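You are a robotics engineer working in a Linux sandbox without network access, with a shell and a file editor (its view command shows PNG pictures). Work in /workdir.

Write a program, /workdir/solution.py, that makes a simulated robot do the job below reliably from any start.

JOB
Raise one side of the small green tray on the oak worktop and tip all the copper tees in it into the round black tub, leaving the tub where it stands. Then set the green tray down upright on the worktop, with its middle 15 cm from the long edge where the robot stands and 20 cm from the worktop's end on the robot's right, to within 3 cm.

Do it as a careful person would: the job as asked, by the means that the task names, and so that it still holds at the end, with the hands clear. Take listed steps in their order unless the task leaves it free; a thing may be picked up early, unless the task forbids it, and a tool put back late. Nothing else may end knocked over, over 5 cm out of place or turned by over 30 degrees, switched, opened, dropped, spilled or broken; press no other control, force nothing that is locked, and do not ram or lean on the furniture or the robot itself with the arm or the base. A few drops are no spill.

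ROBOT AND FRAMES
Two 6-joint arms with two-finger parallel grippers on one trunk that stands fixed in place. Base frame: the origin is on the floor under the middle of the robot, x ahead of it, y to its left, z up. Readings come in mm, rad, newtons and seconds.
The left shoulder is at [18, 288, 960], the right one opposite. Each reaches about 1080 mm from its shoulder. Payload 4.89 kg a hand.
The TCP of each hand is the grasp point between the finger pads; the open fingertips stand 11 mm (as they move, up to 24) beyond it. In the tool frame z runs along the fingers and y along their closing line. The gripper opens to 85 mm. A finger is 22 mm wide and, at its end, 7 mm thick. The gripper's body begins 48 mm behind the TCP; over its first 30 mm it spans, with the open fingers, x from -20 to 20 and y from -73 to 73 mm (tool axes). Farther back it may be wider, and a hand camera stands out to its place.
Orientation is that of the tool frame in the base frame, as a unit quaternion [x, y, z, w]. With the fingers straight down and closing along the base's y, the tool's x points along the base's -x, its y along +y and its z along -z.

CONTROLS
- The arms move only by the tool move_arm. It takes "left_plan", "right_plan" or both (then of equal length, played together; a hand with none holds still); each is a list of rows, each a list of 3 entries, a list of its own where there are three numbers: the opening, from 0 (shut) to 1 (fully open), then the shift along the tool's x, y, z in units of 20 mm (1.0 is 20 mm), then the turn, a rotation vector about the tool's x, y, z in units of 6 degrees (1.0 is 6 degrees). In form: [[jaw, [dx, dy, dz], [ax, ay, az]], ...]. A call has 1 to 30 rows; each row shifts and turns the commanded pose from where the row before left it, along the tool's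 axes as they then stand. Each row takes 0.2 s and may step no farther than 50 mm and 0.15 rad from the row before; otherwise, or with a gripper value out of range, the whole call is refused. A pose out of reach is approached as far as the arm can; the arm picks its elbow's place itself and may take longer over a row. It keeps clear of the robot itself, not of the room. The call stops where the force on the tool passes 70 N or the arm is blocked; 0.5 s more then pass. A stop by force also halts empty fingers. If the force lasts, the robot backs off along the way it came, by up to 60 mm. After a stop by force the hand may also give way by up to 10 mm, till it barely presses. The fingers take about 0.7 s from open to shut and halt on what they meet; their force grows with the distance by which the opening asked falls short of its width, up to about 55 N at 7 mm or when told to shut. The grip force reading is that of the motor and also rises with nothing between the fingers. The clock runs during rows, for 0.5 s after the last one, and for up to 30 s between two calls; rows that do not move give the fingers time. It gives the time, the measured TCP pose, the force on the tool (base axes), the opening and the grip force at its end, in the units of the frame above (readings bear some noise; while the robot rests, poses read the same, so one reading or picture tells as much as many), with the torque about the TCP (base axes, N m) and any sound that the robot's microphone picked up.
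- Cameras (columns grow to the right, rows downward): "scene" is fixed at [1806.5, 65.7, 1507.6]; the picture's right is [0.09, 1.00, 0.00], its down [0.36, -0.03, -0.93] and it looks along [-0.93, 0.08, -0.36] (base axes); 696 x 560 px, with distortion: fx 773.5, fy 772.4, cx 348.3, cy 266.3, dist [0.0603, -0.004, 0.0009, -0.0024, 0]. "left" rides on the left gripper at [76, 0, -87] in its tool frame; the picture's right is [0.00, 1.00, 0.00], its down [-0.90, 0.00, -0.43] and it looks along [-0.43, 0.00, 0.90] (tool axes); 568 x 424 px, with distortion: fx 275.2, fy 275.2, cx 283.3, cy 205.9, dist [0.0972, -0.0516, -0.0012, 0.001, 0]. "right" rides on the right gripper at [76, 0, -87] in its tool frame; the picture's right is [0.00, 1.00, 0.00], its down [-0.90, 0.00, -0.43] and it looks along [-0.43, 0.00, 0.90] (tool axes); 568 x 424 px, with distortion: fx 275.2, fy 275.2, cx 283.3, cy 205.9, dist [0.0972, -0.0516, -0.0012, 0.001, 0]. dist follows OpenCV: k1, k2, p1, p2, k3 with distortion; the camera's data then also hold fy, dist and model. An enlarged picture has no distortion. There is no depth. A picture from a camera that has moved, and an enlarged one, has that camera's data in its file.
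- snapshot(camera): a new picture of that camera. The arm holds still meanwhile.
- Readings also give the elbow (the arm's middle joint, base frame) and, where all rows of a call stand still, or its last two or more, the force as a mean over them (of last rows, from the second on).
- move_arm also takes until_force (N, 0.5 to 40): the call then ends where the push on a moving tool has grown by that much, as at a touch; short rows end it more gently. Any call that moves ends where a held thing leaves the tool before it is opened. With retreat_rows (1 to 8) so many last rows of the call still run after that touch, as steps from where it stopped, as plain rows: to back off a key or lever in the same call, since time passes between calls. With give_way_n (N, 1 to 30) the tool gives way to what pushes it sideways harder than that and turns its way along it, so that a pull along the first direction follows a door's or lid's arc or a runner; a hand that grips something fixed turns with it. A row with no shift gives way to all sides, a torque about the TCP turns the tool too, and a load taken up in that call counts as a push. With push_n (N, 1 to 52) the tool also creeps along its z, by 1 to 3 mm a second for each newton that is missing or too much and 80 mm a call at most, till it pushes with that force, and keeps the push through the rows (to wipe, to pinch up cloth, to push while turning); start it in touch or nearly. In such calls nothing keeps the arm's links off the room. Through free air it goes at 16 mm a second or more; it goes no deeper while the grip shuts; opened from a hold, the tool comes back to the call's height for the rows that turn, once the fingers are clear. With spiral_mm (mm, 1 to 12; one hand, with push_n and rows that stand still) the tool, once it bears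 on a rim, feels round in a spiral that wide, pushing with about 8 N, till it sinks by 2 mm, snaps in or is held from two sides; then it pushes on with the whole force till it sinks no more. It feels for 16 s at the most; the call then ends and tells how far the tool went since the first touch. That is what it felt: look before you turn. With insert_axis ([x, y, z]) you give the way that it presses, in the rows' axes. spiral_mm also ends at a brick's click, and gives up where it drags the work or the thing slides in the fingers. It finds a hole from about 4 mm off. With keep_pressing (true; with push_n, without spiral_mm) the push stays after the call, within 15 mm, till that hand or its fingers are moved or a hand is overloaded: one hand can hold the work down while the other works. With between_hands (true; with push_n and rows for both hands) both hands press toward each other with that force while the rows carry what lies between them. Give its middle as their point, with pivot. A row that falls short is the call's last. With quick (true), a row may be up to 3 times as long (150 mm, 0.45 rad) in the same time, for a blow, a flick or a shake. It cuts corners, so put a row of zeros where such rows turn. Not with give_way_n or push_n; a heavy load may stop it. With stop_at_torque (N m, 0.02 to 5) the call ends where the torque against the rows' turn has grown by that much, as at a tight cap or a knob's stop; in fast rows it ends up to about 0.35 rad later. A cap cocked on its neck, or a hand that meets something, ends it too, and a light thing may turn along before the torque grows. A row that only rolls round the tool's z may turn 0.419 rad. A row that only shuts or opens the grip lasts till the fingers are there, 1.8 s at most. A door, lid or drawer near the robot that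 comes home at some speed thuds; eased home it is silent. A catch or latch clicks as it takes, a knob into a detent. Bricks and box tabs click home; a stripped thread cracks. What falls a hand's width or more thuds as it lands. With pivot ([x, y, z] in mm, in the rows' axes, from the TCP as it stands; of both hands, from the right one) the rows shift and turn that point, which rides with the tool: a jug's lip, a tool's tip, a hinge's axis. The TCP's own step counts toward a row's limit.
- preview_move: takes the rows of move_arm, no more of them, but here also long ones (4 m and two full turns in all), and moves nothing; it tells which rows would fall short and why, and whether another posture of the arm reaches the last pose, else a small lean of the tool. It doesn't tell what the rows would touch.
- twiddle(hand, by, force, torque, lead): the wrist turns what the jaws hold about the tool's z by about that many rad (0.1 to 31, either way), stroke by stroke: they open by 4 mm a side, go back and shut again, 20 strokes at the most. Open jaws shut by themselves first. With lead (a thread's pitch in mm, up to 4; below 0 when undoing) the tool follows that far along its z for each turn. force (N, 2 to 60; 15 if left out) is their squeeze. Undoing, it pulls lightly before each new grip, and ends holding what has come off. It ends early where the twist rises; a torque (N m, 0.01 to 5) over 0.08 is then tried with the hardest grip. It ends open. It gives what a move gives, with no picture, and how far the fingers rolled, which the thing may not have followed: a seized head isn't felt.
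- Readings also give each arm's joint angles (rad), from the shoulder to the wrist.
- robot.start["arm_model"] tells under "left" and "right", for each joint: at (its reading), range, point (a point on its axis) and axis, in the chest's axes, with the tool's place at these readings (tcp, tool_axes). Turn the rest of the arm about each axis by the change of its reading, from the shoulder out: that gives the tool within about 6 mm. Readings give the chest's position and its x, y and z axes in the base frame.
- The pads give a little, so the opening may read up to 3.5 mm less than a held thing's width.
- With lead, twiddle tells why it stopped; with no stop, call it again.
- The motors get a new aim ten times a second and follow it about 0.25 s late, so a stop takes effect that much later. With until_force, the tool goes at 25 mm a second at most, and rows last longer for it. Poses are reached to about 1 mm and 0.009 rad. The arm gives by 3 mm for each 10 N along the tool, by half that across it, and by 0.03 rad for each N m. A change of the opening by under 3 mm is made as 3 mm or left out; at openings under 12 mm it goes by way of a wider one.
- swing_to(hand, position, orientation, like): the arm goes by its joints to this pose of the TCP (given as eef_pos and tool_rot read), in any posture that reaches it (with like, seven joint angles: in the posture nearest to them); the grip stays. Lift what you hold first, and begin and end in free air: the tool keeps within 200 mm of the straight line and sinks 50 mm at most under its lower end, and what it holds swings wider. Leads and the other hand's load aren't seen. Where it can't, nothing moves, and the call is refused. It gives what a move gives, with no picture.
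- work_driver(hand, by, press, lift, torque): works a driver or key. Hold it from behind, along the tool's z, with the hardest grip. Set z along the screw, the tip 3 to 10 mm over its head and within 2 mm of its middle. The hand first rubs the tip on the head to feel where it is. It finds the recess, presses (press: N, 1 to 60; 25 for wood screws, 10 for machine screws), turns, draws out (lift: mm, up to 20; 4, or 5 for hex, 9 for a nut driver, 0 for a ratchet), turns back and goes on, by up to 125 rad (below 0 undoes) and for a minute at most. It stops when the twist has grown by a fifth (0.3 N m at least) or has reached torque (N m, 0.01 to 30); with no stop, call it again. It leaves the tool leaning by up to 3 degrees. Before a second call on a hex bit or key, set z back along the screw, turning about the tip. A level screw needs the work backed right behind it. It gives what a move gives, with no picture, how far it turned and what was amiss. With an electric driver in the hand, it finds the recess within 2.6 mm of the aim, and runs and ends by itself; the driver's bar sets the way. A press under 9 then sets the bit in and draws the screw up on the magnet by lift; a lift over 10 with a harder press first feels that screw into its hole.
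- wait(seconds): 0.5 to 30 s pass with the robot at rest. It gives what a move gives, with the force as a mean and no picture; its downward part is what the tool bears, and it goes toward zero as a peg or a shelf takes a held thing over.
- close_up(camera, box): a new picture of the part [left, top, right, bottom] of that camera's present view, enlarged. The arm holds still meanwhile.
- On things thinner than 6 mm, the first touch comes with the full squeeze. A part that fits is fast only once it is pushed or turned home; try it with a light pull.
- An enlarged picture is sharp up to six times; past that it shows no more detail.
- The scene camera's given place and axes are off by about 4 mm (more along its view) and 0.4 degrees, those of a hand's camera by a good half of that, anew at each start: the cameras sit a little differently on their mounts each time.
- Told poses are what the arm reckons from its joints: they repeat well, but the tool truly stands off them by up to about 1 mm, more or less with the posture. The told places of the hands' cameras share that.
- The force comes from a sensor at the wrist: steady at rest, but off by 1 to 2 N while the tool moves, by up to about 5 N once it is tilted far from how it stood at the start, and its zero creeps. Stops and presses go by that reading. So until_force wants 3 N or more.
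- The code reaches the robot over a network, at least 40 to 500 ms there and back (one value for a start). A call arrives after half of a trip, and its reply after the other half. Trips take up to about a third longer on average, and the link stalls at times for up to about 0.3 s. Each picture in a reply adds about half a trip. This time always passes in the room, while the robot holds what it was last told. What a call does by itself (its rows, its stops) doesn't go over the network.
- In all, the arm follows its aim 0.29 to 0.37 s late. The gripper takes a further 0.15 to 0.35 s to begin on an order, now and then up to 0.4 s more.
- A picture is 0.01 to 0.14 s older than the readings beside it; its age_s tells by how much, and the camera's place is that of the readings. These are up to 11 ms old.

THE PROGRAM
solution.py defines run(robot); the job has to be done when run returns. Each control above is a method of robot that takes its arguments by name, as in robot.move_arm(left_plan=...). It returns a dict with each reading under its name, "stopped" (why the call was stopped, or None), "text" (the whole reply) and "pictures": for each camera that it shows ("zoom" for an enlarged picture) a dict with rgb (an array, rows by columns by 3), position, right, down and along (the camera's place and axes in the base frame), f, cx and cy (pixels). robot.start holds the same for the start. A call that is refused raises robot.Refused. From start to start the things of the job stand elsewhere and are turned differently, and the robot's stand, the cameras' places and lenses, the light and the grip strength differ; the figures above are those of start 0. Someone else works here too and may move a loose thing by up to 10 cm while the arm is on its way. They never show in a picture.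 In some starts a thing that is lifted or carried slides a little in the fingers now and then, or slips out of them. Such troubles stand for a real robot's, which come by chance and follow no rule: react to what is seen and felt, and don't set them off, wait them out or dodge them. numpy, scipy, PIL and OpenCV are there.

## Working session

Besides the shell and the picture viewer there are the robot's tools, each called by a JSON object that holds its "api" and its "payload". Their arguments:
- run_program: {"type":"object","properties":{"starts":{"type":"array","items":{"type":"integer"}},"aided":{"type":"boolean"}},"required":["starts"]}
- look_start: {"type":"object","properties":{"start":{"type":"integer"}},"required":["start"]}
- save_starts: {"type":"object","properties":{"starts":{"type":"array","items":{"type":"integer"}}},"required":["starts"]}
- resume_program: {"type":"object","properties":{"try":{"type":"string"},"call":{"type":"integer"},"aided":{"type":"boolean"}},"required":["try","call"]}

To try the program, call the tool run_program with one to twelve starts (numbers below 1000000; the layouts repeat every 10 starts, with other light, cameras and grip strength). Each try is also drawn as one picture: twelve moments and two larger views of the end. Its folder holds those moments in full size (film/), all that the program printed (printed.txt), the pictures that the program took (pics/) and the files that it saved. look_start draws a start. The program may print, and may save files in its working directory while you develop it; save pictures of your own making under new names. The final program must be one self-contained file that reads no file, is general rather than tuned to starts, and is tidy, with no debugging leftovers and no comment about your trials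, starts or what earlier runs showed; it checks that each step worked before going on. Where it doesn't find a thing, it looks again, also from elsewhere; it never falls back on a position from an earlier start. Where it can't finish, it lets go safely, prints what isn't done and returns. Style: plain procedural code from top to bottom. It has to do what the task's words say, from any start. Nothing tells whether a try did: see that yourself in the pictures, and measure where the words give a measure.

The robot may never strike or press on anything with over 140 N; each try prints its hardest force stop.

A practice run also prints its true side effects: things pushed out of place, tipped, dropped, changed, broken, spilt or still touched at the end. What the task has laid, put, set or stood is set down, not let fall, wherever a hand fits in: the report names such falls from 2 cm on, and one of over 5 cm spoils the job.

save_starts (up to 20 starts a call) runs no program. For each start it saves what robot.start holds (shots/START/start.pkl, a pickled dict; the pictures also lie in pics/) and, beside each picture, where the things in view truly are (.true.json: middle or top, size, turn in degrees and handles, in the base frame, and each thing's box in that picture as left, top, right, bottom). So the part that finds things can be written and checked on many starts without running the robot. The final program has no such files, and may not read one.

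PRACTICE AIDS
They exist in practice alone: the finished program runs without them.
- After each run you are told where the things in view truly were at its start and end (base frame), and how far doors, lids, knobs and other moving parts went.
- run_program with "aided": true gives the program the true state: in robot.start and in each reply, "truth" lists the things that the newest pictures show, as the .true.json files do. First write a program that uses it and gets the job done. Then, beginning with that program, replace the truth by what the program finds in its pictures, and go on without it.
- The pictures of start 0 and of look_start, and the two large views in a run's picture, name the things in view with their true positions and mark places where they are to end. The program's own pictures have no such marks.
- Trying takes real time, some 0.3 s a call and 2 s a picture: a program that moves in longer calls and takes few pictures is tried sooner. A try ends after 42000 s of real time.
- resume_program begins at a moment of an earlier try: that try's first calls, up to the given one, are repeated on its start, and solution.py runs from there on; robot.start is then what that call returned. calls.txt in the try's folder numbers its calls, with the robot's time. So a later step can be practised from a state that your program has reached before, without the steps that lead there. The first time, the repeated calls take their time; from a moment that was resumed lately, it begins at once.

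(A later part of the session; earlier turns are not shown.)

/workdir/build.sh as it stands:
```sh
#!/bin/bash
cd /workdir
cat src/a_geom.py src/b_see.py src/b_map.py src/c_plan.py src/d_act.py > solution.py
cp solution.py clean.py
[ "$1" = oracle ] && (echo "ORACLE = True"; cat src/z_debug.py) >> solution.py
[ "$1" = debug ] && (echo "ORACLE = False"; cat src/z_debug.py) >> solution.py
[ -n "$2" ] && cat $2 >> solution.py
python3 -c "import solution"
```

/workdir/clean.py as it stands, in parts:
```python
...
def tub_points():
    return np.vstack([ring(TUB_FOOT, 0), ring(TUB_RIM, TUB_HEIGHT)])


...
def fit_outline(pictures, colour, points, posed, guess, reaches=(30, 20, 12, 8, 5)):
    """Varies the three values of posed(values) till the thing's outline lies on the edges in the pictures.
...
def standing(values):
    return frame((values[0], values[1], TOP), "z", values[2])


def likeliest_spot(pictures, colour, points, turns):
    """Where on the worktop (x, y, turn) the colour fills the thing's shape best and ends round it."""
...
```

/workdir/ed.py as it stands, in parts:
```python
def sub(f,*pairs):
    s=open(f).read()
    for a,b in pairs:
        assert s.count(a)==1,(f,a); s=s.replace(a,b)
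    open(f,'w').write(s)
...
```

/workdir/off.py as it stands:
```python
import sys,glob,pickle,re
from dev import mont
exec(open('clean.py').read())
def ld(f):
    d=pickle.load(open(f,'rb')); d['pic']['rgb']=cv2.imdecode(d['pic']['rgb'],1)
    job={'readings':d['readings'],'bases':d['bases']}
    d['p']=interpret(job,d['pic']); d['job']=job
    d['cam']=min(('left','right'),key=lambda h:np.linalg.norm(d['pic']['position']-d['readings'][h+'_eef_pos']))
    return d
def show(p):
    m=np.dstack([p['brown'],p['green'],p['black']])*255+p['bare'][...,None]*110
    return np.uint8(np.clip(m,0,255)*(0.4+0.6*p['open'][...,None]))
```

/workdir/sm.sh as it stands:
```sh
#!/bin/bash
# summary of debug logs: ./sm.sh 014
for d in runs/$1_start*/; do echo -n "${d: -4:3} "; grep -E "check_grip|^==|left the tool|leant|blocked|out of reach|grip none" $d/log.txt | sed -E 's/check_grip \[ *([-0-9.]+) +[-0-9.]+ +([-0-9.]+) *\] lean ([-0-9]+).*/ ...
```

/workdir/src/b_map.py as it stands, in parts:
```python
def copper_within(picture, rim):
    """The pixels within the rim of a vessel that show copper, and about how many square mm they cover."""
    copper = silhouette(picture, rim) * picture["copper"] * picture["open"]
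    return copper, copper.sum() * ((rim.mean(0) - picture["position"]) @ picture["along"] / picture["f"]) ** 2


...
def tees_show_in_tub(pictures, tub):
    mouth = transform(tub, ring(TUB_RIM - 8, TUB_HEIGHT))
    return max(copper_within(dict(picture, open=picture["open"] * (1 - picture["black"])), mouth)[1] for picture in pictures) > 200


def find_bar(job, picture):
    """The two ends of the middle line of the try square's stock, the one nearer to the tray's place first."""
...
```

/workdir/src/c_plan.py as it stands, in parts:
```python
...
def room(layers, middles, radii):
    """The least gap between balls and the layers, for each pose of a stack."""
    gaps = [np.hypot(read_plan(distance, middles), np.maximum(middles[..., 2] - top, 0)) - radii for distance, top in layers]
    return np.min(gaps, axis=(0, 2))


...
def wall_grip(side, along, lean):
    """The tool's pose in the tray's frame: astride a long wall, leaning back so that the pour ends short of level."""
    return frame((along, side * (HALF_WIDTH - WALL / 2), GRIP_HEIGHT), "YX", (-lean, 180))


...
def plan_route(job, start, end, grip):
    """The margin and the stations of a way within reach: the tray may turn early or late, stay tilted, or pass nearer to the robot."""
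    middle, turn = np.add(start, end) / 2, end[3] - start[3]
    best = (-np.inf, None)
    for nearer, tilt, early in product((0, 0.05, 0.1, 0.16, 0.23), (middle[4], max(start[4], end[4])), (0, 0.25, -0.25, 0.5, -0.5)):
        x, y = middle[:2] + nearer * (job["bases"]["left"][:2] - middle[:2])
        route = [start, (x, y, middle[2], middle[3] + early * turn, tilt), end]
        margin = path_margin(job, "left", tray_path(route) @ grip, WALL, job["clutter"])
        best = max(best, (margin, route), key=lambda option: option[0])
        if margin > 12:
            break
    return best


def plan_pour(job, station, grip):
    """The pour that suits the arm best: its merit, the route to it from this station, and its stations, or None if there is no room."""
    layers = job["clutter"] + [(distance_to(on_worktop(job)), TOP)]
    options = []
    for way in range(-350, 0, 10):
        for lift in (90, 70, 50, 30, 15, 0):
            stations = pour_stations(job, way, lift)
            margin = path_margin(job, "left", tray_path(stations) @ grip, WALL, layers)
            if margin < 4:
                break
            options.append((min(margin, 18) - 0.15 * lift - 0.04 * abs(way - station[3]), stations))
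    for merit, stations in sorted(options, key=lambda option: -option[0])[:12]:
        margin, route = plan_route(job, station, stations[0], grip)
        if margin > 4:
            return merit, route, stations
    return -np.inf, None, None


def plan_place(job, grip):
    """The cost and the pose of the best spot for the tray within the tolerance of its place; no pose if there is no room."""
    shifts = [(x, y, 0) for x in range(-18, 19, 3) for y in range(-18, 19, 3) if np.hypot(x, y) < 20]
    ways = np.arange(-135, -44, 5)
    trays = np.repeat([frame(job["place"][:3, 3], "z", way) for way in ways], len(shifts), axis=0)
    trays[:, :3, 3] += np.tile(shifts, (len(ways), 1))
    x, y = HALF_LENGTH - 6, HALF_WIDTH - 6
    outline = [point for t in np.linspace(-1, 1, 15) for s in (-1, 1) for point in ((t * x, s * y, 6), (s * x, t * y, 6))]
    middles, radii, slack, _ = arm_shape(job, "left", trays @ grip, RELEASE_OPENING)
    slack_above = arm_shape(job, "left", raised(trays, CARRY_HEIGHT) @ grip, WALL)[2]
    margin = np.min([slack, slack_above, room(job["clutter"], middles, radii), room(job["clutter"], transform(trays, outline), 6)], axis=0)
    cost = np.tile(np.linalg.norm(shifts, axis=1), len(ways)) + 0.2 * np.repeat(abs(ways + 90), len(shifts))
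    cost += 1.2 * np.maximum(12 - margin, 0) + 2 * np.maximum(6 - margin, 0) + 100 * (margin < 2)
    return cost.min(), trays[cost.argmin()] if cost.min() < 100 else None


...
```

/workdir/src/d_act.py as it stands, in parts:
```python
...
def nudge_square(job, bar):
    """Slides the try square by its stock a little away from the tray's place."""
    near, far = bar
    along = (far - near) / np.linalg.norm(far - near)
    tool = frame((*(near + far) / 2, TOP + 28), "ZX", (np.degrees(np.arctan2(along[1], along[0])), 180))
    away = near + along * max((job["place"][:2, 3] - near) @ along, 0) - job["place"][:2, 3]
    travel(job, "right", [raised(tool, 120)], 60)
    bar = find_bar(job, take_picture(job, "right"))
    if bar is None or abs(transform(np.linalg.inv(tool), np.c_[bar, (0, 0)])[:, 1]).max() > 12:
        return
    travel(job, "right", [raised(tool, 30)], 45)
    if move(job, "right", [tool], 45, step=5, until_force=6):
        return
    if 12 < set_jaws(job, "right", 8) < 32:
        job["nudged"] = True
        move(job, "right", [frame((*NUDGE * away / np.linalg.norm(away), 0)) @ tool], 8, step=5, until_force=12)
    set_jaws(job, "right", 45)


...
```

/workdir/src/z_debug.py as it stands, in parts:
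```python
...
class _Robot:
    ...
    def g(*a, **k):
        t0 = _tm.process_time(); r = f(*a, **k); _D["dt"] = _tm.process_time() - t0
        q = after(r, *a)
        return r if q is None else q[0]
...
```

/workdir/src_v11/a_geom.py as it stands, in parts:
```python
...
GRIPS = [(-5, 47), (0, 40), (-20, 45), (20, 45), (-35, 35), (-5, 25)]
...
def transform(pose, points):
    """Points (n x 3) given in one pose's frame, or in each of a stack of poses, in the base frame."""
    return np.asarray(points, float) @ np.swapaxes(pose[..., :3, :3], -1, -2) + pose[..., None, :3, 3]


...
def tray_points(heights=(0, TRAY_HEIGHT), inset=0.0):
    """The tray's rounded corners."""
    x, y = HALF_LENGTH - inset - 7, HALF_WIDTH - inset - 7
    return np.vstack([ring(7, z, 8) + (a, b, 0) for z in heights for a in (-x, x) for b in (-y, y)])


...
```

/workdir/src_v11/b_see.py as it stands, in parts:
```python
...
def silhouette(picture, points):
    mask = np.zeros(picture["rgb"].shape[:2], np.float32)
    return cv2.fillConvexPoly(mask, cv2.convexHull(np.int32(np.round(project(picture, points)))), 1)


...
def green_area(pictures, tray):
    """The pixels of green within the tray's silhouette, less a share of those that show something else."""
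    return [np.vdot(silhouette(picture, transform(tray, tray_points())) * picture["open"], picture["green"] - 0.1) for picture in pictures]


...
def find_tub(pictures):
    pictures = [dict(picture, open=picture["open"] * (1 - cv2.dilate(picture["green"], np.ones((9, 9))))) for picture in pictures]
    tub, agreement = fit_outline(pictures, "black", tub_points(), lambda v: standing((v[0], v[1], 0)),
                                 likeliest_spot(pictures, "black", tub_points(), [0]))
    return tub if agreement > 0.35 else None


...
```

{"api": "run_program", "payload": {"starts": [100,101,106,103]}}

```text
start 100: the program ran to its end; ended at 69 s after 43 calls; force stops 0; side effects: none; picture: runs/016_start100/film.png
truly, at the start (base frame, mm): tees tray middle [709.0, 250.0, 860.0], turned 90.0 degrees; mixing tub middle [696.0, -29.0, 878.0], turned 79.0 degrees; copper tee middle [668.0, 214.0, 852.0], turned 86.0 degrees; copper tee middle [706.0, 217.0, 852.0], turned 90.0 degrees; copper tee middle [670.0, 268.0, 852.0], turned 91.0 degrees; copper tee middle [709.0, 271.0, 852.0], turned 90.0 degrees; oak worktop top [830.0, 150.0, 840.0], turned 90.0 degrees
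truly, at the end (base frame, mm): tees tray middle [681.0, -250.0, 860.0], turned -90.0 degrees; mixing tub middle [694.0, -29.0, 878.0], turned 79.0 degrees; copper tee middle [628.0, -38.0, 860.0], turned -84.0 degrees; copper tee middle [661.0, 23.0, 860.0], turned -139.0 degrees; copper tee middle [670.0, -74.0, 853.0], turned 126.0 degrees; copper tee middle [683.0, -30.0, 853.0], turned 140.0 degrees; oak worktop top [830.0, 150.0, 840.0], turned 90.0 degrees; try square middle [730.0, -340.0, 846.0], turned 90.0 degrees; hand extractor switch middle [914.0, 260.0, 914.0], turned to -0.0 degrees (shut 0.0, open 40.0)
truly, parts that move: hand extractor switch turns from 0 (shut) to 40 (open) degrees: -0 at the start, -0 to -0 on the way, -0 at the end; seam puller knob turns from 0 (shut) to 360 (open) degrees: 0 at the start, 0 to 0 on the way, 0 at the end; sealant gun trigger turns from 0 (shut) to 22 (open) degrees: -0 at the start, -0 to -0 on the way, -0 at the end
Done: the tees are in the tub.
Done: the empty tray stands at its place.

start 101: the program ran to its end; ended at 116 s after 72 calls; force stops 0; side effects: none; picture: runs/016_start101/film.png
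truly, at the start (base frame, mm): tees tray middle [576.0, 300.0, 860.0], turned 90.0 degrees; mixing tub middle [600.0, 65.0, 878.0], turned 89.0 degrees; copper tee middle [535.0, 264.0, 852.0], turned 86.0 degrees; copper tee middle [573.0, 267.0, 852.0], turned 90.0 degrees; copper tee middle [537.0, 318.0, 852.0], turned 91.0 degrees; copper tee middle [576.0, 321.0, 852.0], turned 90.0 degrees; oak worktop top [780.0, 200.0, 840.0], turned 90.0 degrees
truly, at the end (base frame, mm): tees tray middle [629.0, -201.0, 860.0], turned -95.0 degrees; mixing tub middle [591.0, 68.0, 878.0], turned 87.0 degrees; copper tee middle [545.0, 111.0, 860.0], turned -134.0 degrees; copper tee middle [616.0, 124.0, 853.0], turned 168.0 degrees; copper tee middle [563.0, 64.0, 861.0], turned 29.0 degrees; copper tee middle [615.0, 76.0, 853.0], turned 142.0 degrees; oak worktop top [780.0, 200.0, 840.0], turned 90.0 degrees; try square middle [628.0, -307.0, 846.0], turned 90.0 degrees; hand extractor switch middle [864.0, 310.0, 914.0], turned to -0.0 degrees (shut 0.0, open 40.0); fresh sealant cartridge middle [736.0, -4.0, 864.0], turned 90.0 degrees; loaded sealant cartridge middle [856.0, 46.0, 868.0], turned 90.0 degrees
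truly, parts that move: hand extractor switch turns from 0 (shut) to 40 (open) degrees: -0 at the start, -0 to -0 on the way, -0 at the end; sealant gun trigger turns from 0 (shut) to 22 (open) degrees: -0 at the start, -0 to -0 on the way, -0 at the end
Done: the tees are in the tub.
Done: the empty tray stands at its place.

start 106: the program ran to its end; ended at 72 s after 43 calls; force stops 0; side effects: none; picture: runs/016_start106/film.png
truly, at the start (base frame, mm): tees tray middle [656.0, 250.0, 860.0], turned 90.0 degrees; mixing tub middle [593.0, 12.0, 878.0], turned -82.0 degrees; copper tee middle [615.0, 214.0, 852.0], turned 86.0 degrees; copper tee middle [653.0, 217.0, 852.0], turned 90.0 degrees; copper tee middle [617.0, 268.0, 852.0], turned 91.0 degrees; copper tee middle [656.0, 271.0, 852.0], turned 90.0 degrees; oak worktop top [780.0, 150.0, 840.0], turned 90.0 degrees; try square middle [677.0, -340.0, 846.0], turned 90.0 degrees
truly, at the end (base frame, mm): tees tray middle [629.0, -250.0, 860.0], turned -90.0 degrees; mixing tub middle [586.0, 13.0, 878.0], turned -85.0 degrees; copper tee middle [518.0, 21.0, 861.0], turned -92.0 degrees; copper tee middle [557.0, 67.0, 853.0], turned 44.0 degrees; copper tee middle [569.0, -17.0, 868.0], turned 78.0 degrees; copper tee middle [598.0, 23.0, 863.0], turned 88.0 degrees; oak worktop top [780.0, 150.0, 840.0], turned 90.0 degrees; try square middle [677.0, -340.0, 846.0], turned 90.0 degrees; hand extractor switch middle [864.0, 260.0, 914.0], turned to -0.0 degrees (shut 0.0, open 40.0); hand extractor middle [928.0, 371.0, 871.0], turned 90.0 degrees
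truly, parts that move: hand extractor switch turns from 0 (shut) to 40 (open) degrees: -0 at the start, -0 to -0 on the way, -0 at the end; seam puller knob turns from 0 (shut) to 360 (open) degrees: 0 at the start, 0 to 0 on the way, 0 at the end; sealant gun trigger turns from 0 (shut) to 22 (open) degrees: -0 at the start, -0 to -0 on the way, -0 at the end
Done: the tees are in the tub.
Done: the empty tray stands at its place.

start 103: the program ran to its end; ended at 80 s after 43 calls; force stops 0; side effects: none; picture: runs/016_start103/film.png
truly, at the start (base frame, mm): tees tray middle [670.0, 150.0, 860.0], turned 90.0 degrees; mixing tub middle [648.0, -71.0, 878.0], turned -70.0 degrees; copper tee middle [629.0, 114.0, 852.0], turned 86.0 degrees; copper tee middle [667.0, 117.0, 852.0], turned 90.0 degrees; copper tee middle [631.0, 168.0, 852.0], turned 91.0 degrees; copper tee middle [670.0, 171.0, 852.0], turned 90.0 degrees; oak worktop top [830.0, 100.0, 840.0], turned 90.0 degrees
truly, at the end (base frame, mm): tees tray middle [680.0, -302.0, 860.0], turned -91.0 degrees; mixing tub middle [641.0, -70.0, 878.0], turned -73.0 degrees; copper tee middle [608.0, -41.0, 860.0], turned 15.0 degrees; copper tee middle [608.0, -12.0, 860.0], turned -150.0 degrees; copper tee middle [640.0, -71.0, 853.0], turned 18.0 degrees; copper tee middle [591.0, -106.0, 853.0], turned -35.0 degrees; oak worktop top [830.0, 100.0, 840.0], turned 90.0 degrees; try square middle [691.0, -440.0, 846.0], turned 90.0 degrees; hand extractor switch middle [914.0, 210.0, 914.0], turned to -0.0 degrees (shut 0.0, open 40.0); fresh sealant cartridge middle [830.0, -154.0, 864.0], turned 90.0 degrees
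truly, parts that move: hand extractor switch turns from 0 (shut) to 40 (open) degrees: -0 at the start, -0 to -0 on the way, -0 at the end; sealant gun trigger turns from 0 (shut) to 22 (open) degrees: -0 at the start, -0 to -0 on the way, -0 at the end
Done: the tees are in the tub.
Done: the empty tray stands at its place.
```

```bash
cd /workdir && ./sm.sh 016; grep -B6 -A1 "== pick_up False" runs/016_start101/log.txt | cut -c1-170; grep -B4 -A1 "== pick_up True" runs/016_start101/log.txt | cut -c1-170;  for r in 011_start101 013_start101 016_start101 011_start106 013_start106 016_start106 016_start100; do echo $r; grep -B3 "== pick_up" runs/$r/log.txt | grep mv | cut -c1-110; done
```

```text
100 pick_up 30.2 31.7 pour 31.8 37.1 35.5 38.4 set_down  final 880.2 
101 nudge_square [stopped in row 6 (left hand): the held thing left the tool; the com] pick_up False pick_up 29.6 32.3 pour 32.3 33.1 34.1 39.4 set_down  final 884.6 
103 pick_up 33.4 32.8 pour 32.8 36.3 32.7 39.2 set_down  final 888.5 
106 pick_up 33.9 34. pour 34. 33.5 44.7 46.7 set_down  final 888.1 
   fit green 11 (573.7 300.1 840.0 h-270.1) 0.90
   fit black 11 (585.8 128.4 840.0 h-360.0) 0.28
find_tub 11 None None
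  mv 38.6 left 11 [638.3, 295.8, 871.2] F [1.7, 0.3, -0.6] open 19.6 0.1  
  mv 40.1 left 1 [638.2, 295.7, 871.3] F [1.7, -0.3, -0.4] open 2.4 45.1  
  mv 41.8 left 6 [638.0, 295.2, 956.3] F [1.6, 0.2, -1.3] open 0.0 40.8 stopped in row 6 (left hand): the held thing left the tool; the commanded pose is now the  
== pick_up False
  mv 43.2 left 1 [638.1, 295.4, 956.5] F [1.9, 0.3, -1.3] open 12.8 0.0  
find_tub 18 None None
  mv 63.6 left 11 [638.2, 294.4, 870.8] F [1.6, 0.8, -0.6] open 19.6 0.0  
  mv 65.2 left 1 [638.2, 294.4, 870.9] F [1.8, 0.6, -0.3] open 2.4 45.7  
  mv 67.1 left 6 [637.8, 294.0, 970.8] F [1.7, 0.6, -3.2] open 2.4 45.2  
== pick_up True
   plan_pour 15.6 (-210, 0) dt 0.2
011_start101
  mv 40.1 left 11 [637.6, 295.5, 870.4] F [1.6, 0.3, -0.6] open 19.6 0.1  
  mv 41.5 left 1 [637.5, 295.6, 870.4] F [1.2, 0.3, -0.1] open 2.4 45.0  
  mv 43.6 left 7 [637.4, 296.2, 970.3] F [1.6, 0.6, -3.3] open 2.4 45.9  
013_start101
  mv 39.1 left 11 [637.7, 295.3, 870.4] F [1.6, 0.5, -0.4] open 19.6 0.0  
  mv 40.7 left 1 [637.6, 295.2, 870.4] F [1.3, 0.1, -0.4] open 2.4 45.6  
  mv 42.5 left 6 [636.9, 295.3, 969.5] F [1.5, 0.3, -1.1] open 0.0 41.1 stopped in row 6 (left hand): the held
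  mv 64.7 left 11 [636.4, 295.7, 871.4] F [1.9, 0.6, -0.6] open 19.6 0.0  
  mv 66.2 left 1 [636.4, 295.6, 871.5] F [1.7, 0.4, -0.4] open 2.4 45.5  
  mv 68.2 left 6 [636.1, 296.4, 971.9] F [1.7, 0.6, -3.3] open 2.4 45.2  
  mv 126.1 left 11 [571.2, -177.0, 870.2] F [-0.1, -0.3, 0.4] open 20.4 0.1  
  mv 127.7 left 1 [571.2, -177.0, 870.3] F [-0.1, -0.3, 0.5] open 2.4 45.2  
  mv 129.6 left 6 [571.1, -177.3, 970.0] F [-0.4, -0.3, -1.4] open 2.4 45.1  
016_start101
  mv 38.6 left 11 [638.3, 295.8, 871.2] F [1.7, 0.3, -0.6] open 19.6 0.1  
  mv 40.1 left 1 [638.2, 295.7, 871.3] F [1.7, -0.3, -0.4] open 2.4 45.1  
  mv 41.8 left 6 [638.0, 295.2, 956.3] F [1.6, 0.2, -1.3] open 0.0 40.8 stopped in row 6 (left hand): the held
  mv 63.6 left 11 [638.2, 294.4, 870.8] F [1.6, 0.8, -0.6] open 19.6 0.0  
  mv 65.2 left 1 [638.2, 294.4, 870.9] F [1.8, 0.6, -0.3] open 2.4 45.7  
  mv 67.1 left 6 [637.8, 294.0, 970.8] F [1.7, 0.6, -3.2] open 2.4 45.2  
011_start106
  mv 19.0 left 11 [717.4, 244.7, 871.6] F [0.7, 0.2, 0.5] open 19.9 0.0  
  mv 20.5 left 1 [717.3, 244.7, 871.6] F [0.5, 0.1, 1.0] open 2.4 39.3  
  mv 22.6 left 7 [717.8, 244.5, 971.3] F [0.5, 0.3, -2.4] open 2.4 39.3  
013_start106
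  mv 18.6 left 10 [718.2, 244.3, 871.8] F [0.1, -0.2, 0.5] open 19.9 0.1  
  mv 20.2 left 1 [718.0, 244.4, 871.7] F [-0.4, 0.0, 1.0] open 2.4 39.2  
  mv 21.9 left 6 [718.3, 244.4, 956.2] F [0.4, 0.1, 0.0] open 0.0 34.8 stopped in row 6 (left hand): the held 
  mv 44.0 left 11 [718.9, 244.2, 871.1] F [0.2, -0.2, 1.4] open 20.4 0.2  
  mv 45.4 left 1 [718.9, 244.2, 870.9] F [0.0, 0.0, 1.3] open 2.4 39.7  
  mv 47.4 left 6 [719.1, 244.7, 971.1] F [0.4, 0.1, -1.7] open 2.4 39.1  
  mv 72.8 left 11 [724.7, 209.7, 870.4] F [-0.3, 0.6, 0.9] open 19.9 0.0  
  mv 74.4 left 1 [724.7, 209.7, 870.6] F [-0.4, 0.6, 1.1] open 2.4 39.2  
  mv 76.3 left 6 [726.8, 213.8, 970.2] F [-0.2, 0.2, -2.5] open 2.4 39.2  
016_start106
  mv 18.5 left 11 [717.8, 244.1, 871.5] F [0.7, -0.1, 1.1] open 19.9 0.0  
  mv 20.1 left 1 [717.7, 244.2, 871.4] F [-0.1, 0.1, 0.9] open 2.4 39.3  
  mv 22.2 left 7 [718.1, 244.1, 971.4] F [0.0, 0.0, -1.6] open 2.4 39.3  
016_start100
  mv 17.7 left 11 [772.5, 241.5, 871.1] F [-0.6, 0.1, 1.0] open 19.5 0.1  
  mv 19.2 left 1 [772.5, 241.5, 870.9] F [-1.0, 0.5, 1.2] open 2.4 36.9  
  mv 21.1 left 6 [772.5, 241.7, 970.9] F [-0.5, 0.4, -2.2] open 2.4 37.1  
```

```bash
cd /workdir && ./build.sh && wc -l solution.py && awk '{ if (length($0) > 130) print FILENAME": "FNR": "length($0) }' solution.py; python3 - <<'EOF'
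import ast,re
s=open("/workdir/solution.py").read(); t=ast.parse(s)
names=[]
for n in t.body:
    if isinstance(n,ast.FunctionDef): names.append(n.name)
    if isinstance(n,ast.Assign):
        names+=[x.id for x in ast.walk(n.targets[0]) if isinstance(x,ast.Name)]
    if isinstance(n,(ast.Import,ast.ImportFrom)): names+=[a.asname or a.name for a in n.names]
used=[x.id for x in ast.walk(t) if isinstance(x,ast.Name) and isinstance(x.ctx,ast.Load)]
print("unused:",[n for n in names if n not in used])
for f in ast.walk(t):
    if isinstance(f,ast.FunctionDef):
        st={x.id for x in ast.walk(f) if isinstance(x,ast.Name) and isinstance(x.ctx,ast.Store)}|{a.arg for a in f.args.args}
        ld={x.id for x in ast.walk(f) if isinstance(x,ast.Name) and isinstance(x.ctx,ast.Load)}
        if st-ld-{"_"}: print(f.name,st-ld)
print(re.findall(r".*(?:open\(|pickle|truth|debug|start \d|layout).*",s))
EOF
sed -n 1,36p solution.py; sed -n '/^def carry_toward/,$p' solution.py
```

```text
743 solution.py
solution.py: 31: 138
solution.py: 247: 139
solution.py: 280: 131
solution.py: 352: 131
solution.py: 433: 135
solution.py: 436: 132
solution.py: 447: 136
solution.py: 474: 139
solution.py: 716: 135
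unused: []
[]
"""Tips the copper tees from the green tray into the black tub and sets the tray down at its place.

The left hand carries the tray by one wall. The right hand watches, and makes room at the place if need be.
Lengths are in mm, angles in degrees, and poses are 4 x 4 matrices in the base frame.
The tray's frame stands in the middle of its underside, with x toward the end that is poured over.
"""
from itertools import product

import cv2
import numpy as np
from scipy.ndimage import map_coordinates
from scipy.optimize import least_squares, minimize
from scipy.spatial.transform import Rotation

TOP = 840.0                             # height of the worktop
PLACE = (150.0, 200.0, 0.0)             # the tray's place, from the worktop's near right corner
HALF_LENGTH, HALF_WIDTH, TRAY_HEIGHT, WALL = 80.0, 65.0, 40.0, 2.5
TUB_FOOT, TUB_RIM, TUB_HEIGHT = 80.0, 93.0, 75.0
TEE_HEIGHT = 22.0
BAR_HEIGHT = 12.0                       # the try square's wooden stock
FULL_OPENING = 85.0
TCP_TO_WRIST, WRIST_LINK, WRIST_OFFSET, ARM_LENGTH = 242.0, 100.0, 134.0, 817.0

CELL = 2.0                              # the plan view of the room in front of the robot
PLAN = np.dstack(np.meshgrid(np.arange(250, 1150, CELL), np.arange(-750, 750, CELL), indexing="ij"))
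GRIP_HEIGHT = 31.0                      # of the TCP over the tray's underside
APPROACH_OPENING, RELEASE_OPENING = 20.0, 13.0
CARRY_HEIGHT = TUB_HEIGHT + 25
NUDGE = 36.0                            # how far the try square is slid aside if it lies in the way
# Stages of the pour: tilt, and how far the tray's heel lies behind the tub's axis and over its rim.
POUR = [(50, 18, 28), (64, 32, -3), (80, 38, -20), (90, 42, -24), (112, 42, -9), (124, 40, 8), (136, 36, 32), (105, 30, 35), (50, 18, 28)]
# Grips on a long wall, the preferred ones first: how far ahead of the tray's middle, and the fingers' lean.
GRIPS = [(-5, 47), (0, 40), (-20, 45), (20, 45), (-35, 35), (-5, 25)]
LOOK_SHIFTS = [(0, 0, 0), (90, 60, 30), (-70, -50, 50), (60, -110, 60)]
DOWN = np.diag([-1.0, 1.0, -1.0, 1.0])  # fingers down, camera on the robot's side

def carry_toward(job, spot, legs):
    """Carries the tray, above the things, along one or both legs of a route to this spot. Tells whether it is still held."""
    check_grip(job)
    tray = held_tray(job)
    lifted = station_of(raised(tray, max(TOP + CARRY_HEIGHT - transform(tray, tray_points())[:, 2].min(), 0)))
    route = plan_route(job, (*lifted[:4], min(lifted[4], 50)), station_of(raised(spot, CARRY_HEIGHT)), job["grip"])[1]
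    return carry(job, tray_path([station_of(tray), lifted] + route[:legs + 1]))


def set_down(job, spot):
    """Takes the tray to this spot in stages, looking at the grip before each, and lets go once the worktop bears it."""
    if apart(held_tray(job), spot) > 20 and not (carry_toward(job, spot, 1) and carry_toward(job, spot, 2)):
        return
    for height in (32, 10):
        if held_tray(job)[2, 3] > TOP + height + 3:
            check_grip(job)
            if not carry(job, [raised(spot, max(held_tray(job)[2, 3] - TOP - 5, height)), raised(spot, height)], step=18):
                return
    touch_down(job)
    job["set down"] = True


def touch_down(job):
    """Lowers the hand till the tray that it holds meets something, and lets go."""
    tool = tool_pose(job, "left")
    move(job, "left", [raised(tool, TOP + 15 - tool[2, 3])], 0, step=2, until_force=4.5)
    release(job)


def release(job):
    set_jaws(job, "left", RELEASE_OPENING)
    job["grip"] = None


def let_go(job):
    """Frees the left hand: a tray that it still holds goes back where it stood, or else straight down."""
    if holding(job):
        set_down(job, job["tray"])
    if holding(job):
        touch_down(job)
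    if job["grip"] is not None:
        release(job)


def do_job(job):
    """Looks, does what is still to do, and looks again, till the empty tray is seen standing at its place."""
    for _ in range(14):
        pictures = survey(job)
        empty = job["poured"] and job["tees"].sum() * CELL ** 2 < 200
        job["tipped"] = empty and tees_show_in_tub(pictures, job["tub"])
        job["placed"] = empty and job["set down"] and apart(job["tray"], job["place"]) < 24
        if job["placed"]:
            return
        bar = None if job["nudged"] else find_bar(job, pictures[1])
        if bar is not None and plan_place(job, wall_grip(1, *GRIPS[1]))[0] > 22 and np.linalg.norm(bar[0] - job["place"][:2, 3]) < 110:
            nudge_square(job, bar)
            continue
        watch(job)
        map_clutter(job, pictures + [take_picture(job, "right")], job["tray"])
        if pick_up(job, not empty) and (empty or pour(job)):
            spot = plan_place(job, job["grip"])[1]
            if spot is not None:
                set_down(job, spot)
        let_go(job)
    raise RuntimeError("too many attempts failed")


def run(robot):
    start = robot.start
    job = {"robot": robot, "readings": dict(start), "corner": None, "grip": None, "missed grips": [],
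           "nudged": False, "poured": False, "set down": False, "tipped": False, "placed": False,
           "bases": {hand: np.add(start["chest position"], start["arm_model"][hand]["point"][0]) for hand in ("left", "right")}}
    job["right view"] = interpret(job, start["pictures"]["right"])
    try:
        do_job(job)
    except (RuntimeError, robot.Refused) as trouble:
        print(f"Stopped: {trouble}.")
        let_go(job)
        withdraw(job, "left")
        withdraw(job, "right")
    print("Done: the tees are in the tub." if job["tipped"] else "Not done: the tees were not seen to have gone into the tub.")
    print("Done: the empty tray stands at its place." if job["placed"] else "Not done: the empty tray was not seen at its place.")
```

```bash
cd /workdir && python3 - <<'EOF'
from ed import *
sub("src/a_geom.py",('''POUR = [(50, 18, 28), (64, 32, -3), (80, 38, -20), (90, 42, -24), (112, 42, -9), (124, 40, 8), (136, 36, 32), (105, 30, 35), (50, 18, 28)]
''','''POUR = [(50, 18, 28), (64, 32, -3), (80, 38, -20), (90, 42, -24), (112, 42, -9), (124, 40, 8), (136, 36, 32),
        (105, 30, 35), (50, 18, 28)]
'''))
sub("src/b_see.py",('''    return [np.vdot(silhouette(picture, transform(tray, tray_points())) * picture["open"], picture["green"] - 0.1) for picture in pictures]
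''','''    corners = transform(tray, tray_points())
    return [np.vdot(silhouette(picture, corners) * picture["open"], picture["green"] - 0.1) for picture in pictures]
'''),('''    pictures = [dict(picture, open=picture["open"] * (1 - cv2.dilate(picture["green"], np.ones((9, 9))))) for picture in pictures]
''','''    pictures = [dict(picture, open=picture["open"] * (1 - cv2.dilate(picture["green"], np.ones((9, 9)))))
                for picture in pictures]
''')) if True else None
s=open("src/b_map.py").read()
sub("src/b_map.py",('''    return max(copper_within(dict(picture, open=picture["open"] * (1 - picture["black"])), mouth)[1] for picture in pictures) > 200
''','''    pictures = [dict(picture, open=picture["open"] * (1 - picture["black"])) for picture in pictures]
    return max(copper_within(picture, mouth)[1] for picture in pictures) > 200
'''))
sub("src/c_plan.py",('''    """The margin and the stations of a way within reach: the tray may turn early or late, stay tilted, or pass nearer to the robot."""
''','''    """The margin and the stations of a way within reach.
    The tray may turn early or late, stay tilted, or pass nearer to the robot."""
'''),('''    for nearer, tilt, early in product((0, 0.05, 0.1, 0.16, 0.23), (middle[4], max(start[4], end[4])), (0, 0.25, -0.25, 0.5, -0.5)):
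''','''    tilts = (middle[4], max(start[4], end[4]))
    for nearer, tilt, early in product((0, 0.05, 0.1, 0.16, 0.23), tilts, (0, 0.25, -0.25, 0.5, -0.5)):
'''),('''    """The pour that suits the arm best: its merit, the route to it from this station, and its stations, or None if there is no room."""
''','''    """The pour that suits the arm best: its merit, the route to it from this station, and its stations.
    There are none if there is no room."""
'''),('''    margin = np.min([slack, slack_above, room(job["clutter"], middles, radii), room(job["clutter"], transform(trays, outline), 6)], axis=0)
''','''    gaps = [room(job["clutter"], middles, radii), room(job["clutter"], transform(trays, outline), 6)]
    margin = np.min([slack, slack_above, *gaps], axis=0)
'''))
sub("src/d_act.py",('''        bar = None if job["nudged"] else find_bar(job, pictures[1])
        if bar is not None and plan_place(job, wall_grip(1, *GRIPS[1]))[0] > 22 and np.linalg.norm(bar[0] - job["place"][:2, 3]) < 110:
            nudge_square(job, bar)
            continue
''','''        bar = find_bar(job, pictures[1]) if job["nudges left"] else None
        near = bar is not None and np.linalg.norm(bar[0] - job["place"][:2, 3]) < 110
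        if near and plan_place(job, wall_grip(1, *GRIPS[1]))[0] > 22:
            job["nudges left"] -= 1
            nudge_square(job, bar)
            continue
'''),('''        job["nudged"] = True
''','''        job["nudges left"] = 0
'''),('''"nudged": False, "poured"''','''"nudges left": 3, "poured"'''),
('''    """Slides the try square by its stock a little away from the tray's place."""''','''    """Slides the try square by its stock a little away from the tray's place. It is moved once at the most."""'''))
sub("x_fault.py",('job["nudged"]','not job["nudges left"]'))
EOF
./build.sh && awk '{ if (length($0) > 130) print FILENAME": "FNR": "length($0) }' solution.py; ./build.sh debug x_fault.py && echo built
```

```text
solution.py: 282: 131
built
```

{"api": "run_program", "payload": {"starts": [102,104]}}

```text
start 102: the program ran to its end; ended at 83 s after 53 calls; force stops 0; side effects: none; picture: runs/017_start102/film.png
truly, at the start (base frame, mm): tees tray middle [620.0, 221.0, 860.0], turned 90.0 degrees; mixing tub middle [572.0, -16.0, 878.0], turned -128.0 degrees; copper tee middle [579.0, 185.0, 852.0], turned 86.0 degrees; copper tee middle [617.0, 189.0, 852.0], turned 90.0 degrees; copper tee middle [581.0, 239.0, 852.0], turned 91.0 degrees; copper tee middle [620.0, 242.0, 852.0], turned 90.0 degrees; oak worktop top [780.0, 150.0, 840.0], turned 90.0 degrees
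truly, at the end (base frame, mm): tees tray middle [628.0, -250.0, 860.0], turned -94.0 degrees; mixing tub middle [568.0, -10.0, 878.0], turned -128.0 degrees; copper tee middle [510.0, 9.0, 861.0], turned -69.0 degrees; copper tee middle [586.0, 39.0, 853.0], turned 164.0 degrees; copper tee middle [525.0, -47.0, 868.0], turned -81.0 degrees; copper tee middle [553.0, 11.0, 853.0], turned -109.0 degrees; oak worktop top [780.0, 150.0, 840.0], turned 90.0 degrees; try square middle [641.0, -369.0, 846.0], turned 90.0 degrees; hand extractor switch middle [864.0, 260.0, 914.0], turned to -0.0 degrees (shut 0.0, open 40.0); fresh sealant cartridge middle [780.0, -83.0, 864.0], turned 90.0 degrees; hand extractor middle [928.0, 371.0, 871.0], turned 90.0 degrees
truly, parts that move: hand extractor switch turns from 0 (shut) to 40 (open) degrees: -0 at the start, -0 to -0 on the way, -0 at the end; seam puller knob turns from 0 (shut) to 360 (open) degrees: 0 at the start, 0 to 0 on the way, 0 at the end; sealant gun trigger turns from 0 (shut) to 22 (open) degrees: -0 at the start, -0 to -0 on the way, -0 at the end
fault: tray moved
Done: the tees are in the tub.
Done: the empty tray stands at its place.

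start 104: the program ran to its end; ended at 352 s after 206 calls; force stops 0; side effects: none; picture: runs/017_start104/film.png
truly, at the start (base frame, mm): tees tray middle [584.0, 250.0, 860.0], turned 90.0 degrees; mixing tub middle [583.0, -23.0, 878.0], turned 7.0 degrees; copper tee middle [543.0, 214.0, 852.0], turned 86.0 degrees; copper tee middle [581.0, 217.0, 852.0], turned 90.0 degrees; copper tee middle [545.0, 268.0, 852.0], turned 91.0 degrees; copper tee middle [584.0, 271.0, 852.0], turned 90.0 degrees; oak worktop top [780.0, 150.0, 840.0], turned 90.0 degrees
truly, at the end (base frame, mm): tees tray middle [633.0, -256.0, 860.0], turned -90.0 degrees; mixing tub middle [577.0, -22.0, 878.0], turned 5.0 degrees; copper tee middle [537.0, -49.0, 853.0], turned 136.0 degrees; copper tee middle [558.0, 37.0, 853.0], turned -7.0 degrees; copper tee middle [567.0, -78.0, 860.0], turned -158.0 degrees; copper tee middle [531.0, 1.0, 853.0], turned 16.0 degrees; oak worktop top [780.0, 150.0, 840.0], turned 90.0 degrees; try square middle [640.0, -353.0, 846.0], turned 90.0 degrees; hand extractor switch middle [864.0, 260.0, 914.0], turned to -0.0 degrees (shut 0.0, open 40.0); fresh sealant cartridge middle [744.0, -54.0, 864.0], turned 90.0 degrees; hand extractor middle [928.0, 371.0, 871.0], turned 90.0 degrees; loaded sealant cartridge middle [864.0, -4.0, 868.0], turned 90.0 degrees
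truly, parts that move: hand extractor switch turns from 0 (shut) to 40 (open) degrees: -0 at the start, -0 to -0 on the way, -0 at the end; seam puller knob turns from 0 (shut) to 360 (open) degrees: 0 at the start, 0 to 0 on the way, 0 at the end; sealant gun trigger turns from 0 (shut) to 22 (open) degrees: -0 at the start, -0 to -0 on the way, -0 at the end
fault: drop at top
dropped at [582. 253. 940.] holding False
Done: the tees are in the tub.
Done: the empty tray stands at its place.
```

```bash
cd /workdir; ./sm.sh 017; grep -E "plan_grip|find_tray|^==|find_tub" runs/017_start104/log.txt | cut -c1-90 | sed -n 1,34p; grep -B12 "== pick_up False" runs/017_start104/log.txt | sed -n 29,42p | cut -c1-170
```

```text
102 pick_up False pick_up 33.1 33.9 pour 33.9 32.6 34.8 36.1 set_down  final 877.8 
104 pick_up False pick_up 31.5 pour False 31.5 34.2 35.8 34.8 set_down pick_up 32.1 pour False 32.1 34.4 35.9 34.4 set_down pick_up 33.2 pour False 33.1 35.5 37. 35.6 set_down pick_up 32.6 pour False 32.4 35.7 36. 35.2 set_down nudge_square pick_up 32. 32.4 pour 32.5 32.6 35.7 36.9 set_down  final 875.1 
find_tub 3 (584.7 -22.6 840.0 h-360.0) None
find_tray 3 (584.8 253.7 840.0 h-89.9) None
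plan_grip (584.8 253.7 840.0 h-89.9) [-35.    63.75  31.  ] lean 35 dt 2.2
find_tub 6 (581.6 -21.3 840.0 h-360.0) None
find_tub 8 None None
== pick_up False
find_tub 10 (584.7 -22.7 840.0 h-360.0) None
find_tray 10 (585.0 254.5 840.0 h-89.6) None
plan_grip (585.0 254.5 840.0 h-89.6) [-35.    63.75  31.  ] lean 35 dt 2.2
find_tub 13 (581.5 -21.1 840.0 h-360.0) None
find_tub 15 None None
== pick_up True
find_tub 17 None None
== pour False
== set_down None
find_tub 27 (584.6 -23.0 840.0 h-360.0) None
find_tray 27 (583.1 256.0 840.0 h-89.9) None
plan_grip (583.1 256.0 840.0 h-89.9) [-35.    63.75  31.  ] lean 35 dt 2.5
find_tub 30 (582.8 -21.9 840.0 h-360.0) None
find_tub 32 None None
== pick_up True
find_tub 34 None None
== pour False
== set_down None
find_tub 44 (584.9 -22.8 840.0 h-360.0) None
find_tray 44 (581.5 257.5 840.0 h-89.4) None
plan_grip (581.5 257.5 840.0 h-89.4) [-35.    63.75  31.  ] lean 35 dt 2.5
find_tub 47 (582.7 -22.3 840.0 h-360.0) None
find_tub 49 None None
== pick_up True
find_tub 51 None None
== pour False
== set_down None
find_tub 61 (585.0 -22.7 840.0 h-360.0) None
```

```bash
cd /workdir && grep -E "find_bar|nudge" runs/017_start104/log.txt | cut -c1-110; grep -E "plan_place" runs/017_start104/log.txt | head -3; grep -E "fit black" runs/017_start104/log.txt | head -8; grep -B8 "== pour False" runs/017_start104/log.txt | head -9 | cut -c1-150; python3 - <<'EOF'
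exec(open("off.py").read())
from PIL import Image
out=[]
for n in (3,16,17):
    d=ld("runs/017_start104/p%02d.pkl"%n); p=d['p']; print(n,d['cam'],d['who'])
    out.append(np.vstack([p['rgb'],show(p)]))
Image.fromarray(np.hstack(out)).save("v_b.png")
EOF
```

```text
find_bar [[676.0, -457.0], [560.0, -457.0]] None
find_bar [[674.0, -457.0], [558.0, -457.0]] None
find_bar [[676.0, -457.0], [560.0, -457.0]] None
find_bar [[676.0, -457.0], [560.0, -457.0]] None
find_bar [[676.0, -457.0], [560.0, -457.0]] None
find_bar [[686.0, -272.0], [686.0, -416.0]] None
find_bar [[687.0, -264.0], [687.0, -410.0]] None
== nudge_square None
   plan_place 145.6 None dt 0.1
   plan_place 145.6 None dt 0.1
   plan_place 142.1 None dt 0.1
   fit black 3 (584.7 -22.6 840.0 h-360.0) 0.74
   fit black 6 (581.6 -21.3 840.0 h-360.0) 0.47
   fit black 8 (577.7 21.4 840.0 h-360.0) 0.18
   fit black 10 (584.7 -22.7 840.0 h-360.0) 0.75
   fit black 13 (581.5 -21.1 840.0 h-360.0) 0.45
   fit black 15 (581.3 23.2 840.0 h-360.0) 0.16
   fit black 17 (596.7 25.7 840.0 h-360.0) 0.20
   fit black 27 (584.6 -23.0 840.0 h-360.0) 0.73
  mv 57.0 left 6 [645.8, 288.2, 970.6] F [1.2, -2.0, -0.2] open 2.5 36.5  
== pick_up True
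   plan_pour 13.6 (-200, 0) dt 0.1
  mv 62.7 left 23 [627.0, -105.7, 1051.0] F [0.3, -0.1, -2.9] open 2.5 36.8  
   fit green 17 (649.1 -45.4 1002.0 h-199.8) 0.82
check_grip [-36.9  64.6  31.5] lean 35.4 centre [ 634.8  -40.1 1014.9] tilt 49.8 None
   fit black 17 (596.7 25.7 840.0 h-360.0) 0.20
find_tub 17 None None
== pour False
3 right survey
16 left pour
17 right pour
```

View /workdir/v_b.png

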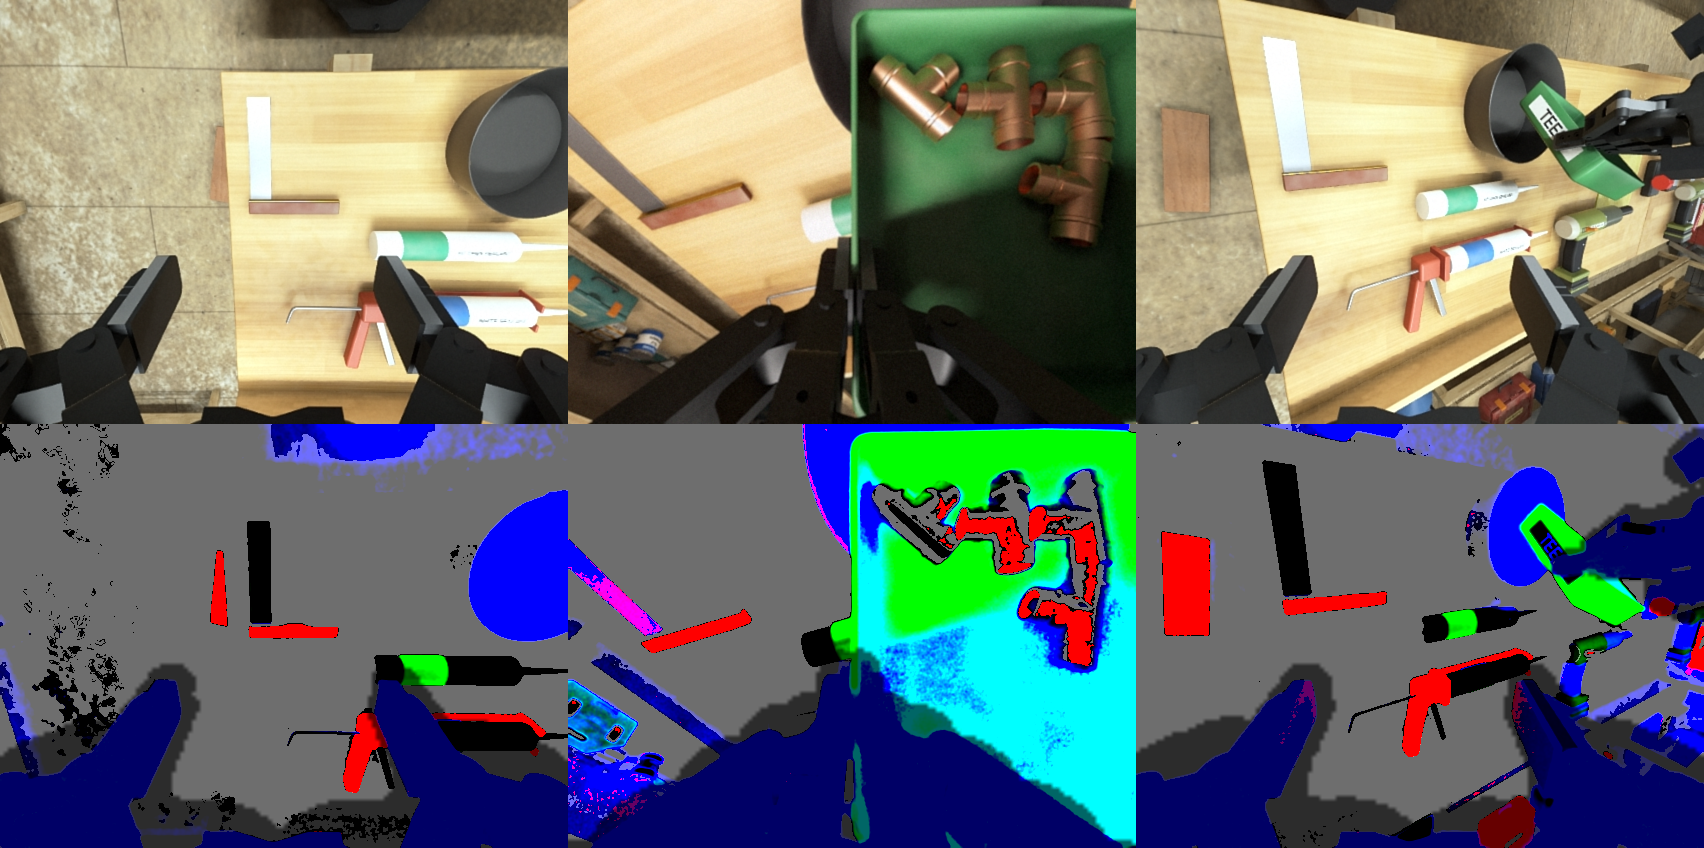

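```bash
cd /workdir && cat > t_tub.py <<'EOF'
exec(open("off.py").read())
import os
def masked(ps): return [dict(p, open=p["open"] * (1 - cv2.dilate(p["green"], np.ones((9, 9))))) for p in ps]
def pairs(run):
    ds=[ld(f) for f in sorted(glob.glob(run+"/p*.pkl"))]
    for a,b in zip(ds,ds[1:]):
        if a['cam']=='left' and b['cam']=='right' and a['who']==b['who'] and a['who'] in('pour','pick_up'): yield a,b
for run in sys.argv[1:]:
    m=re.search(r"find_tub \d+ \(([-\d.]+) ([-\d.]+)",open(run+"/log.txt").read()); k=(float(m[1]),float(m[2]),0)
    out=[]
    for a,b in list(pairs(run))[:5]:
        ps=masked([a['p'],b['p']]); g=likeliest_spot(ps,"black",tub_points(),[0]); r=[]
        for guess in (g,k):
            t,ag=fit_outline(ps,"black",tub_points(),lambda v: standing((v[0],v[1],0)),guess)
            r.append("%2.0f/%.2f"%(np.hypot(*(t[:2,3]-k[:2])),ag))
        out.append("%s g%2.0f %s"%(a['who'][:2],np.hypot(g[0]-k[0],g[1]-k[1])," ".join(r)))
    print(run[-3:]," | ".join(out),flush=True)
EOF
python3 t_tub.py runs/017_start104 runs/015_start12[0-9] runs/016_start10[16]
```

```text
104 pi g 7  3/0.47  3/0.48 | pi g35 45/0.18  8/0.49 | pi g 9  4/0.45  3/0.47 | pi g39 46/0.16  7/0.50 | po g49 50/0.20  1/0.50
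120 pi g16  5/0.63  4/0.63 | pi g16  5/0.64  4/0.64 | po g 1  1/0.67  1/0.67 | po g 9  9/0.72  9/0.72
121 pi g64 67/0.25  4/0.49 | pi g64 66/0.26  4/0.51 | po g 4  3/0.56  3/0.55 | po g10  7/0.62  6/0.61
122 pi g13  3/0.55  2/0.54 | pi g15  4/0.47  3/0.47 | po g 3  2/0.60  2/0.60 | po g 5  2/0.64  2/0.64
123 pi g 1  2/0.55  2/0.54 | pi g 3  1/0.47  1/0.47 | po g 3  2/0.63  2/0.63 | po g 5  4/0.67  4/0.67
124 pi g11  2/0.67  2/0.67 | pi g13  2/0.67  2/0.67 | po g 3  2/0.68  2/0.64 | po g15 14/0.67 14/0.68
125 pi g12  1/0.55  2/0.55 | pi g12  1/0.54  2/0.54 | po g 6  2/0.58  2/0.58 | po g10  6/0.64  5/0.64
126 pi g13  4/0.69  4/0.70 | pi g13  5/0.72  4/0.70 | po g10  1/0.70  1/0.70 | po g15  4/0.76  4/0.77
127 pi g 7  3/0.48  3/0.48 | pi g10  7/0.40  7/0.40 | po g 2  2/0.58  2/0.58 | po g 7  6/0.59  6/0.59
128 pi g19  2/0.46  3/0.46 | pi g19  4/0.49  3/0.50 | po g10  4/0.59  4/0.59 | po g10  0/0.61  0/0.61
129 pi g60 61/0.26  3/0.45 | pi g60 54/0.18  3/0.45 | po g 5  1/0.57  1/0.57 | po g10  5/0.61  5/0.61
101 pi g66 66/0.27  6/0.52 | pi g64 66/0.28  6/0.51 | pi g66 65/0.28  6/0.52 | pi g64 65/0.27  6/0.51 | po g 4  3/0.55  3/0.55
106 pi g17  3/0.62  2/0.62 | pi g17  3/0.62  2/0.62 | po g 7  2/0.68  2/0.67 | po g13  8/0.66  8/0.65
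```

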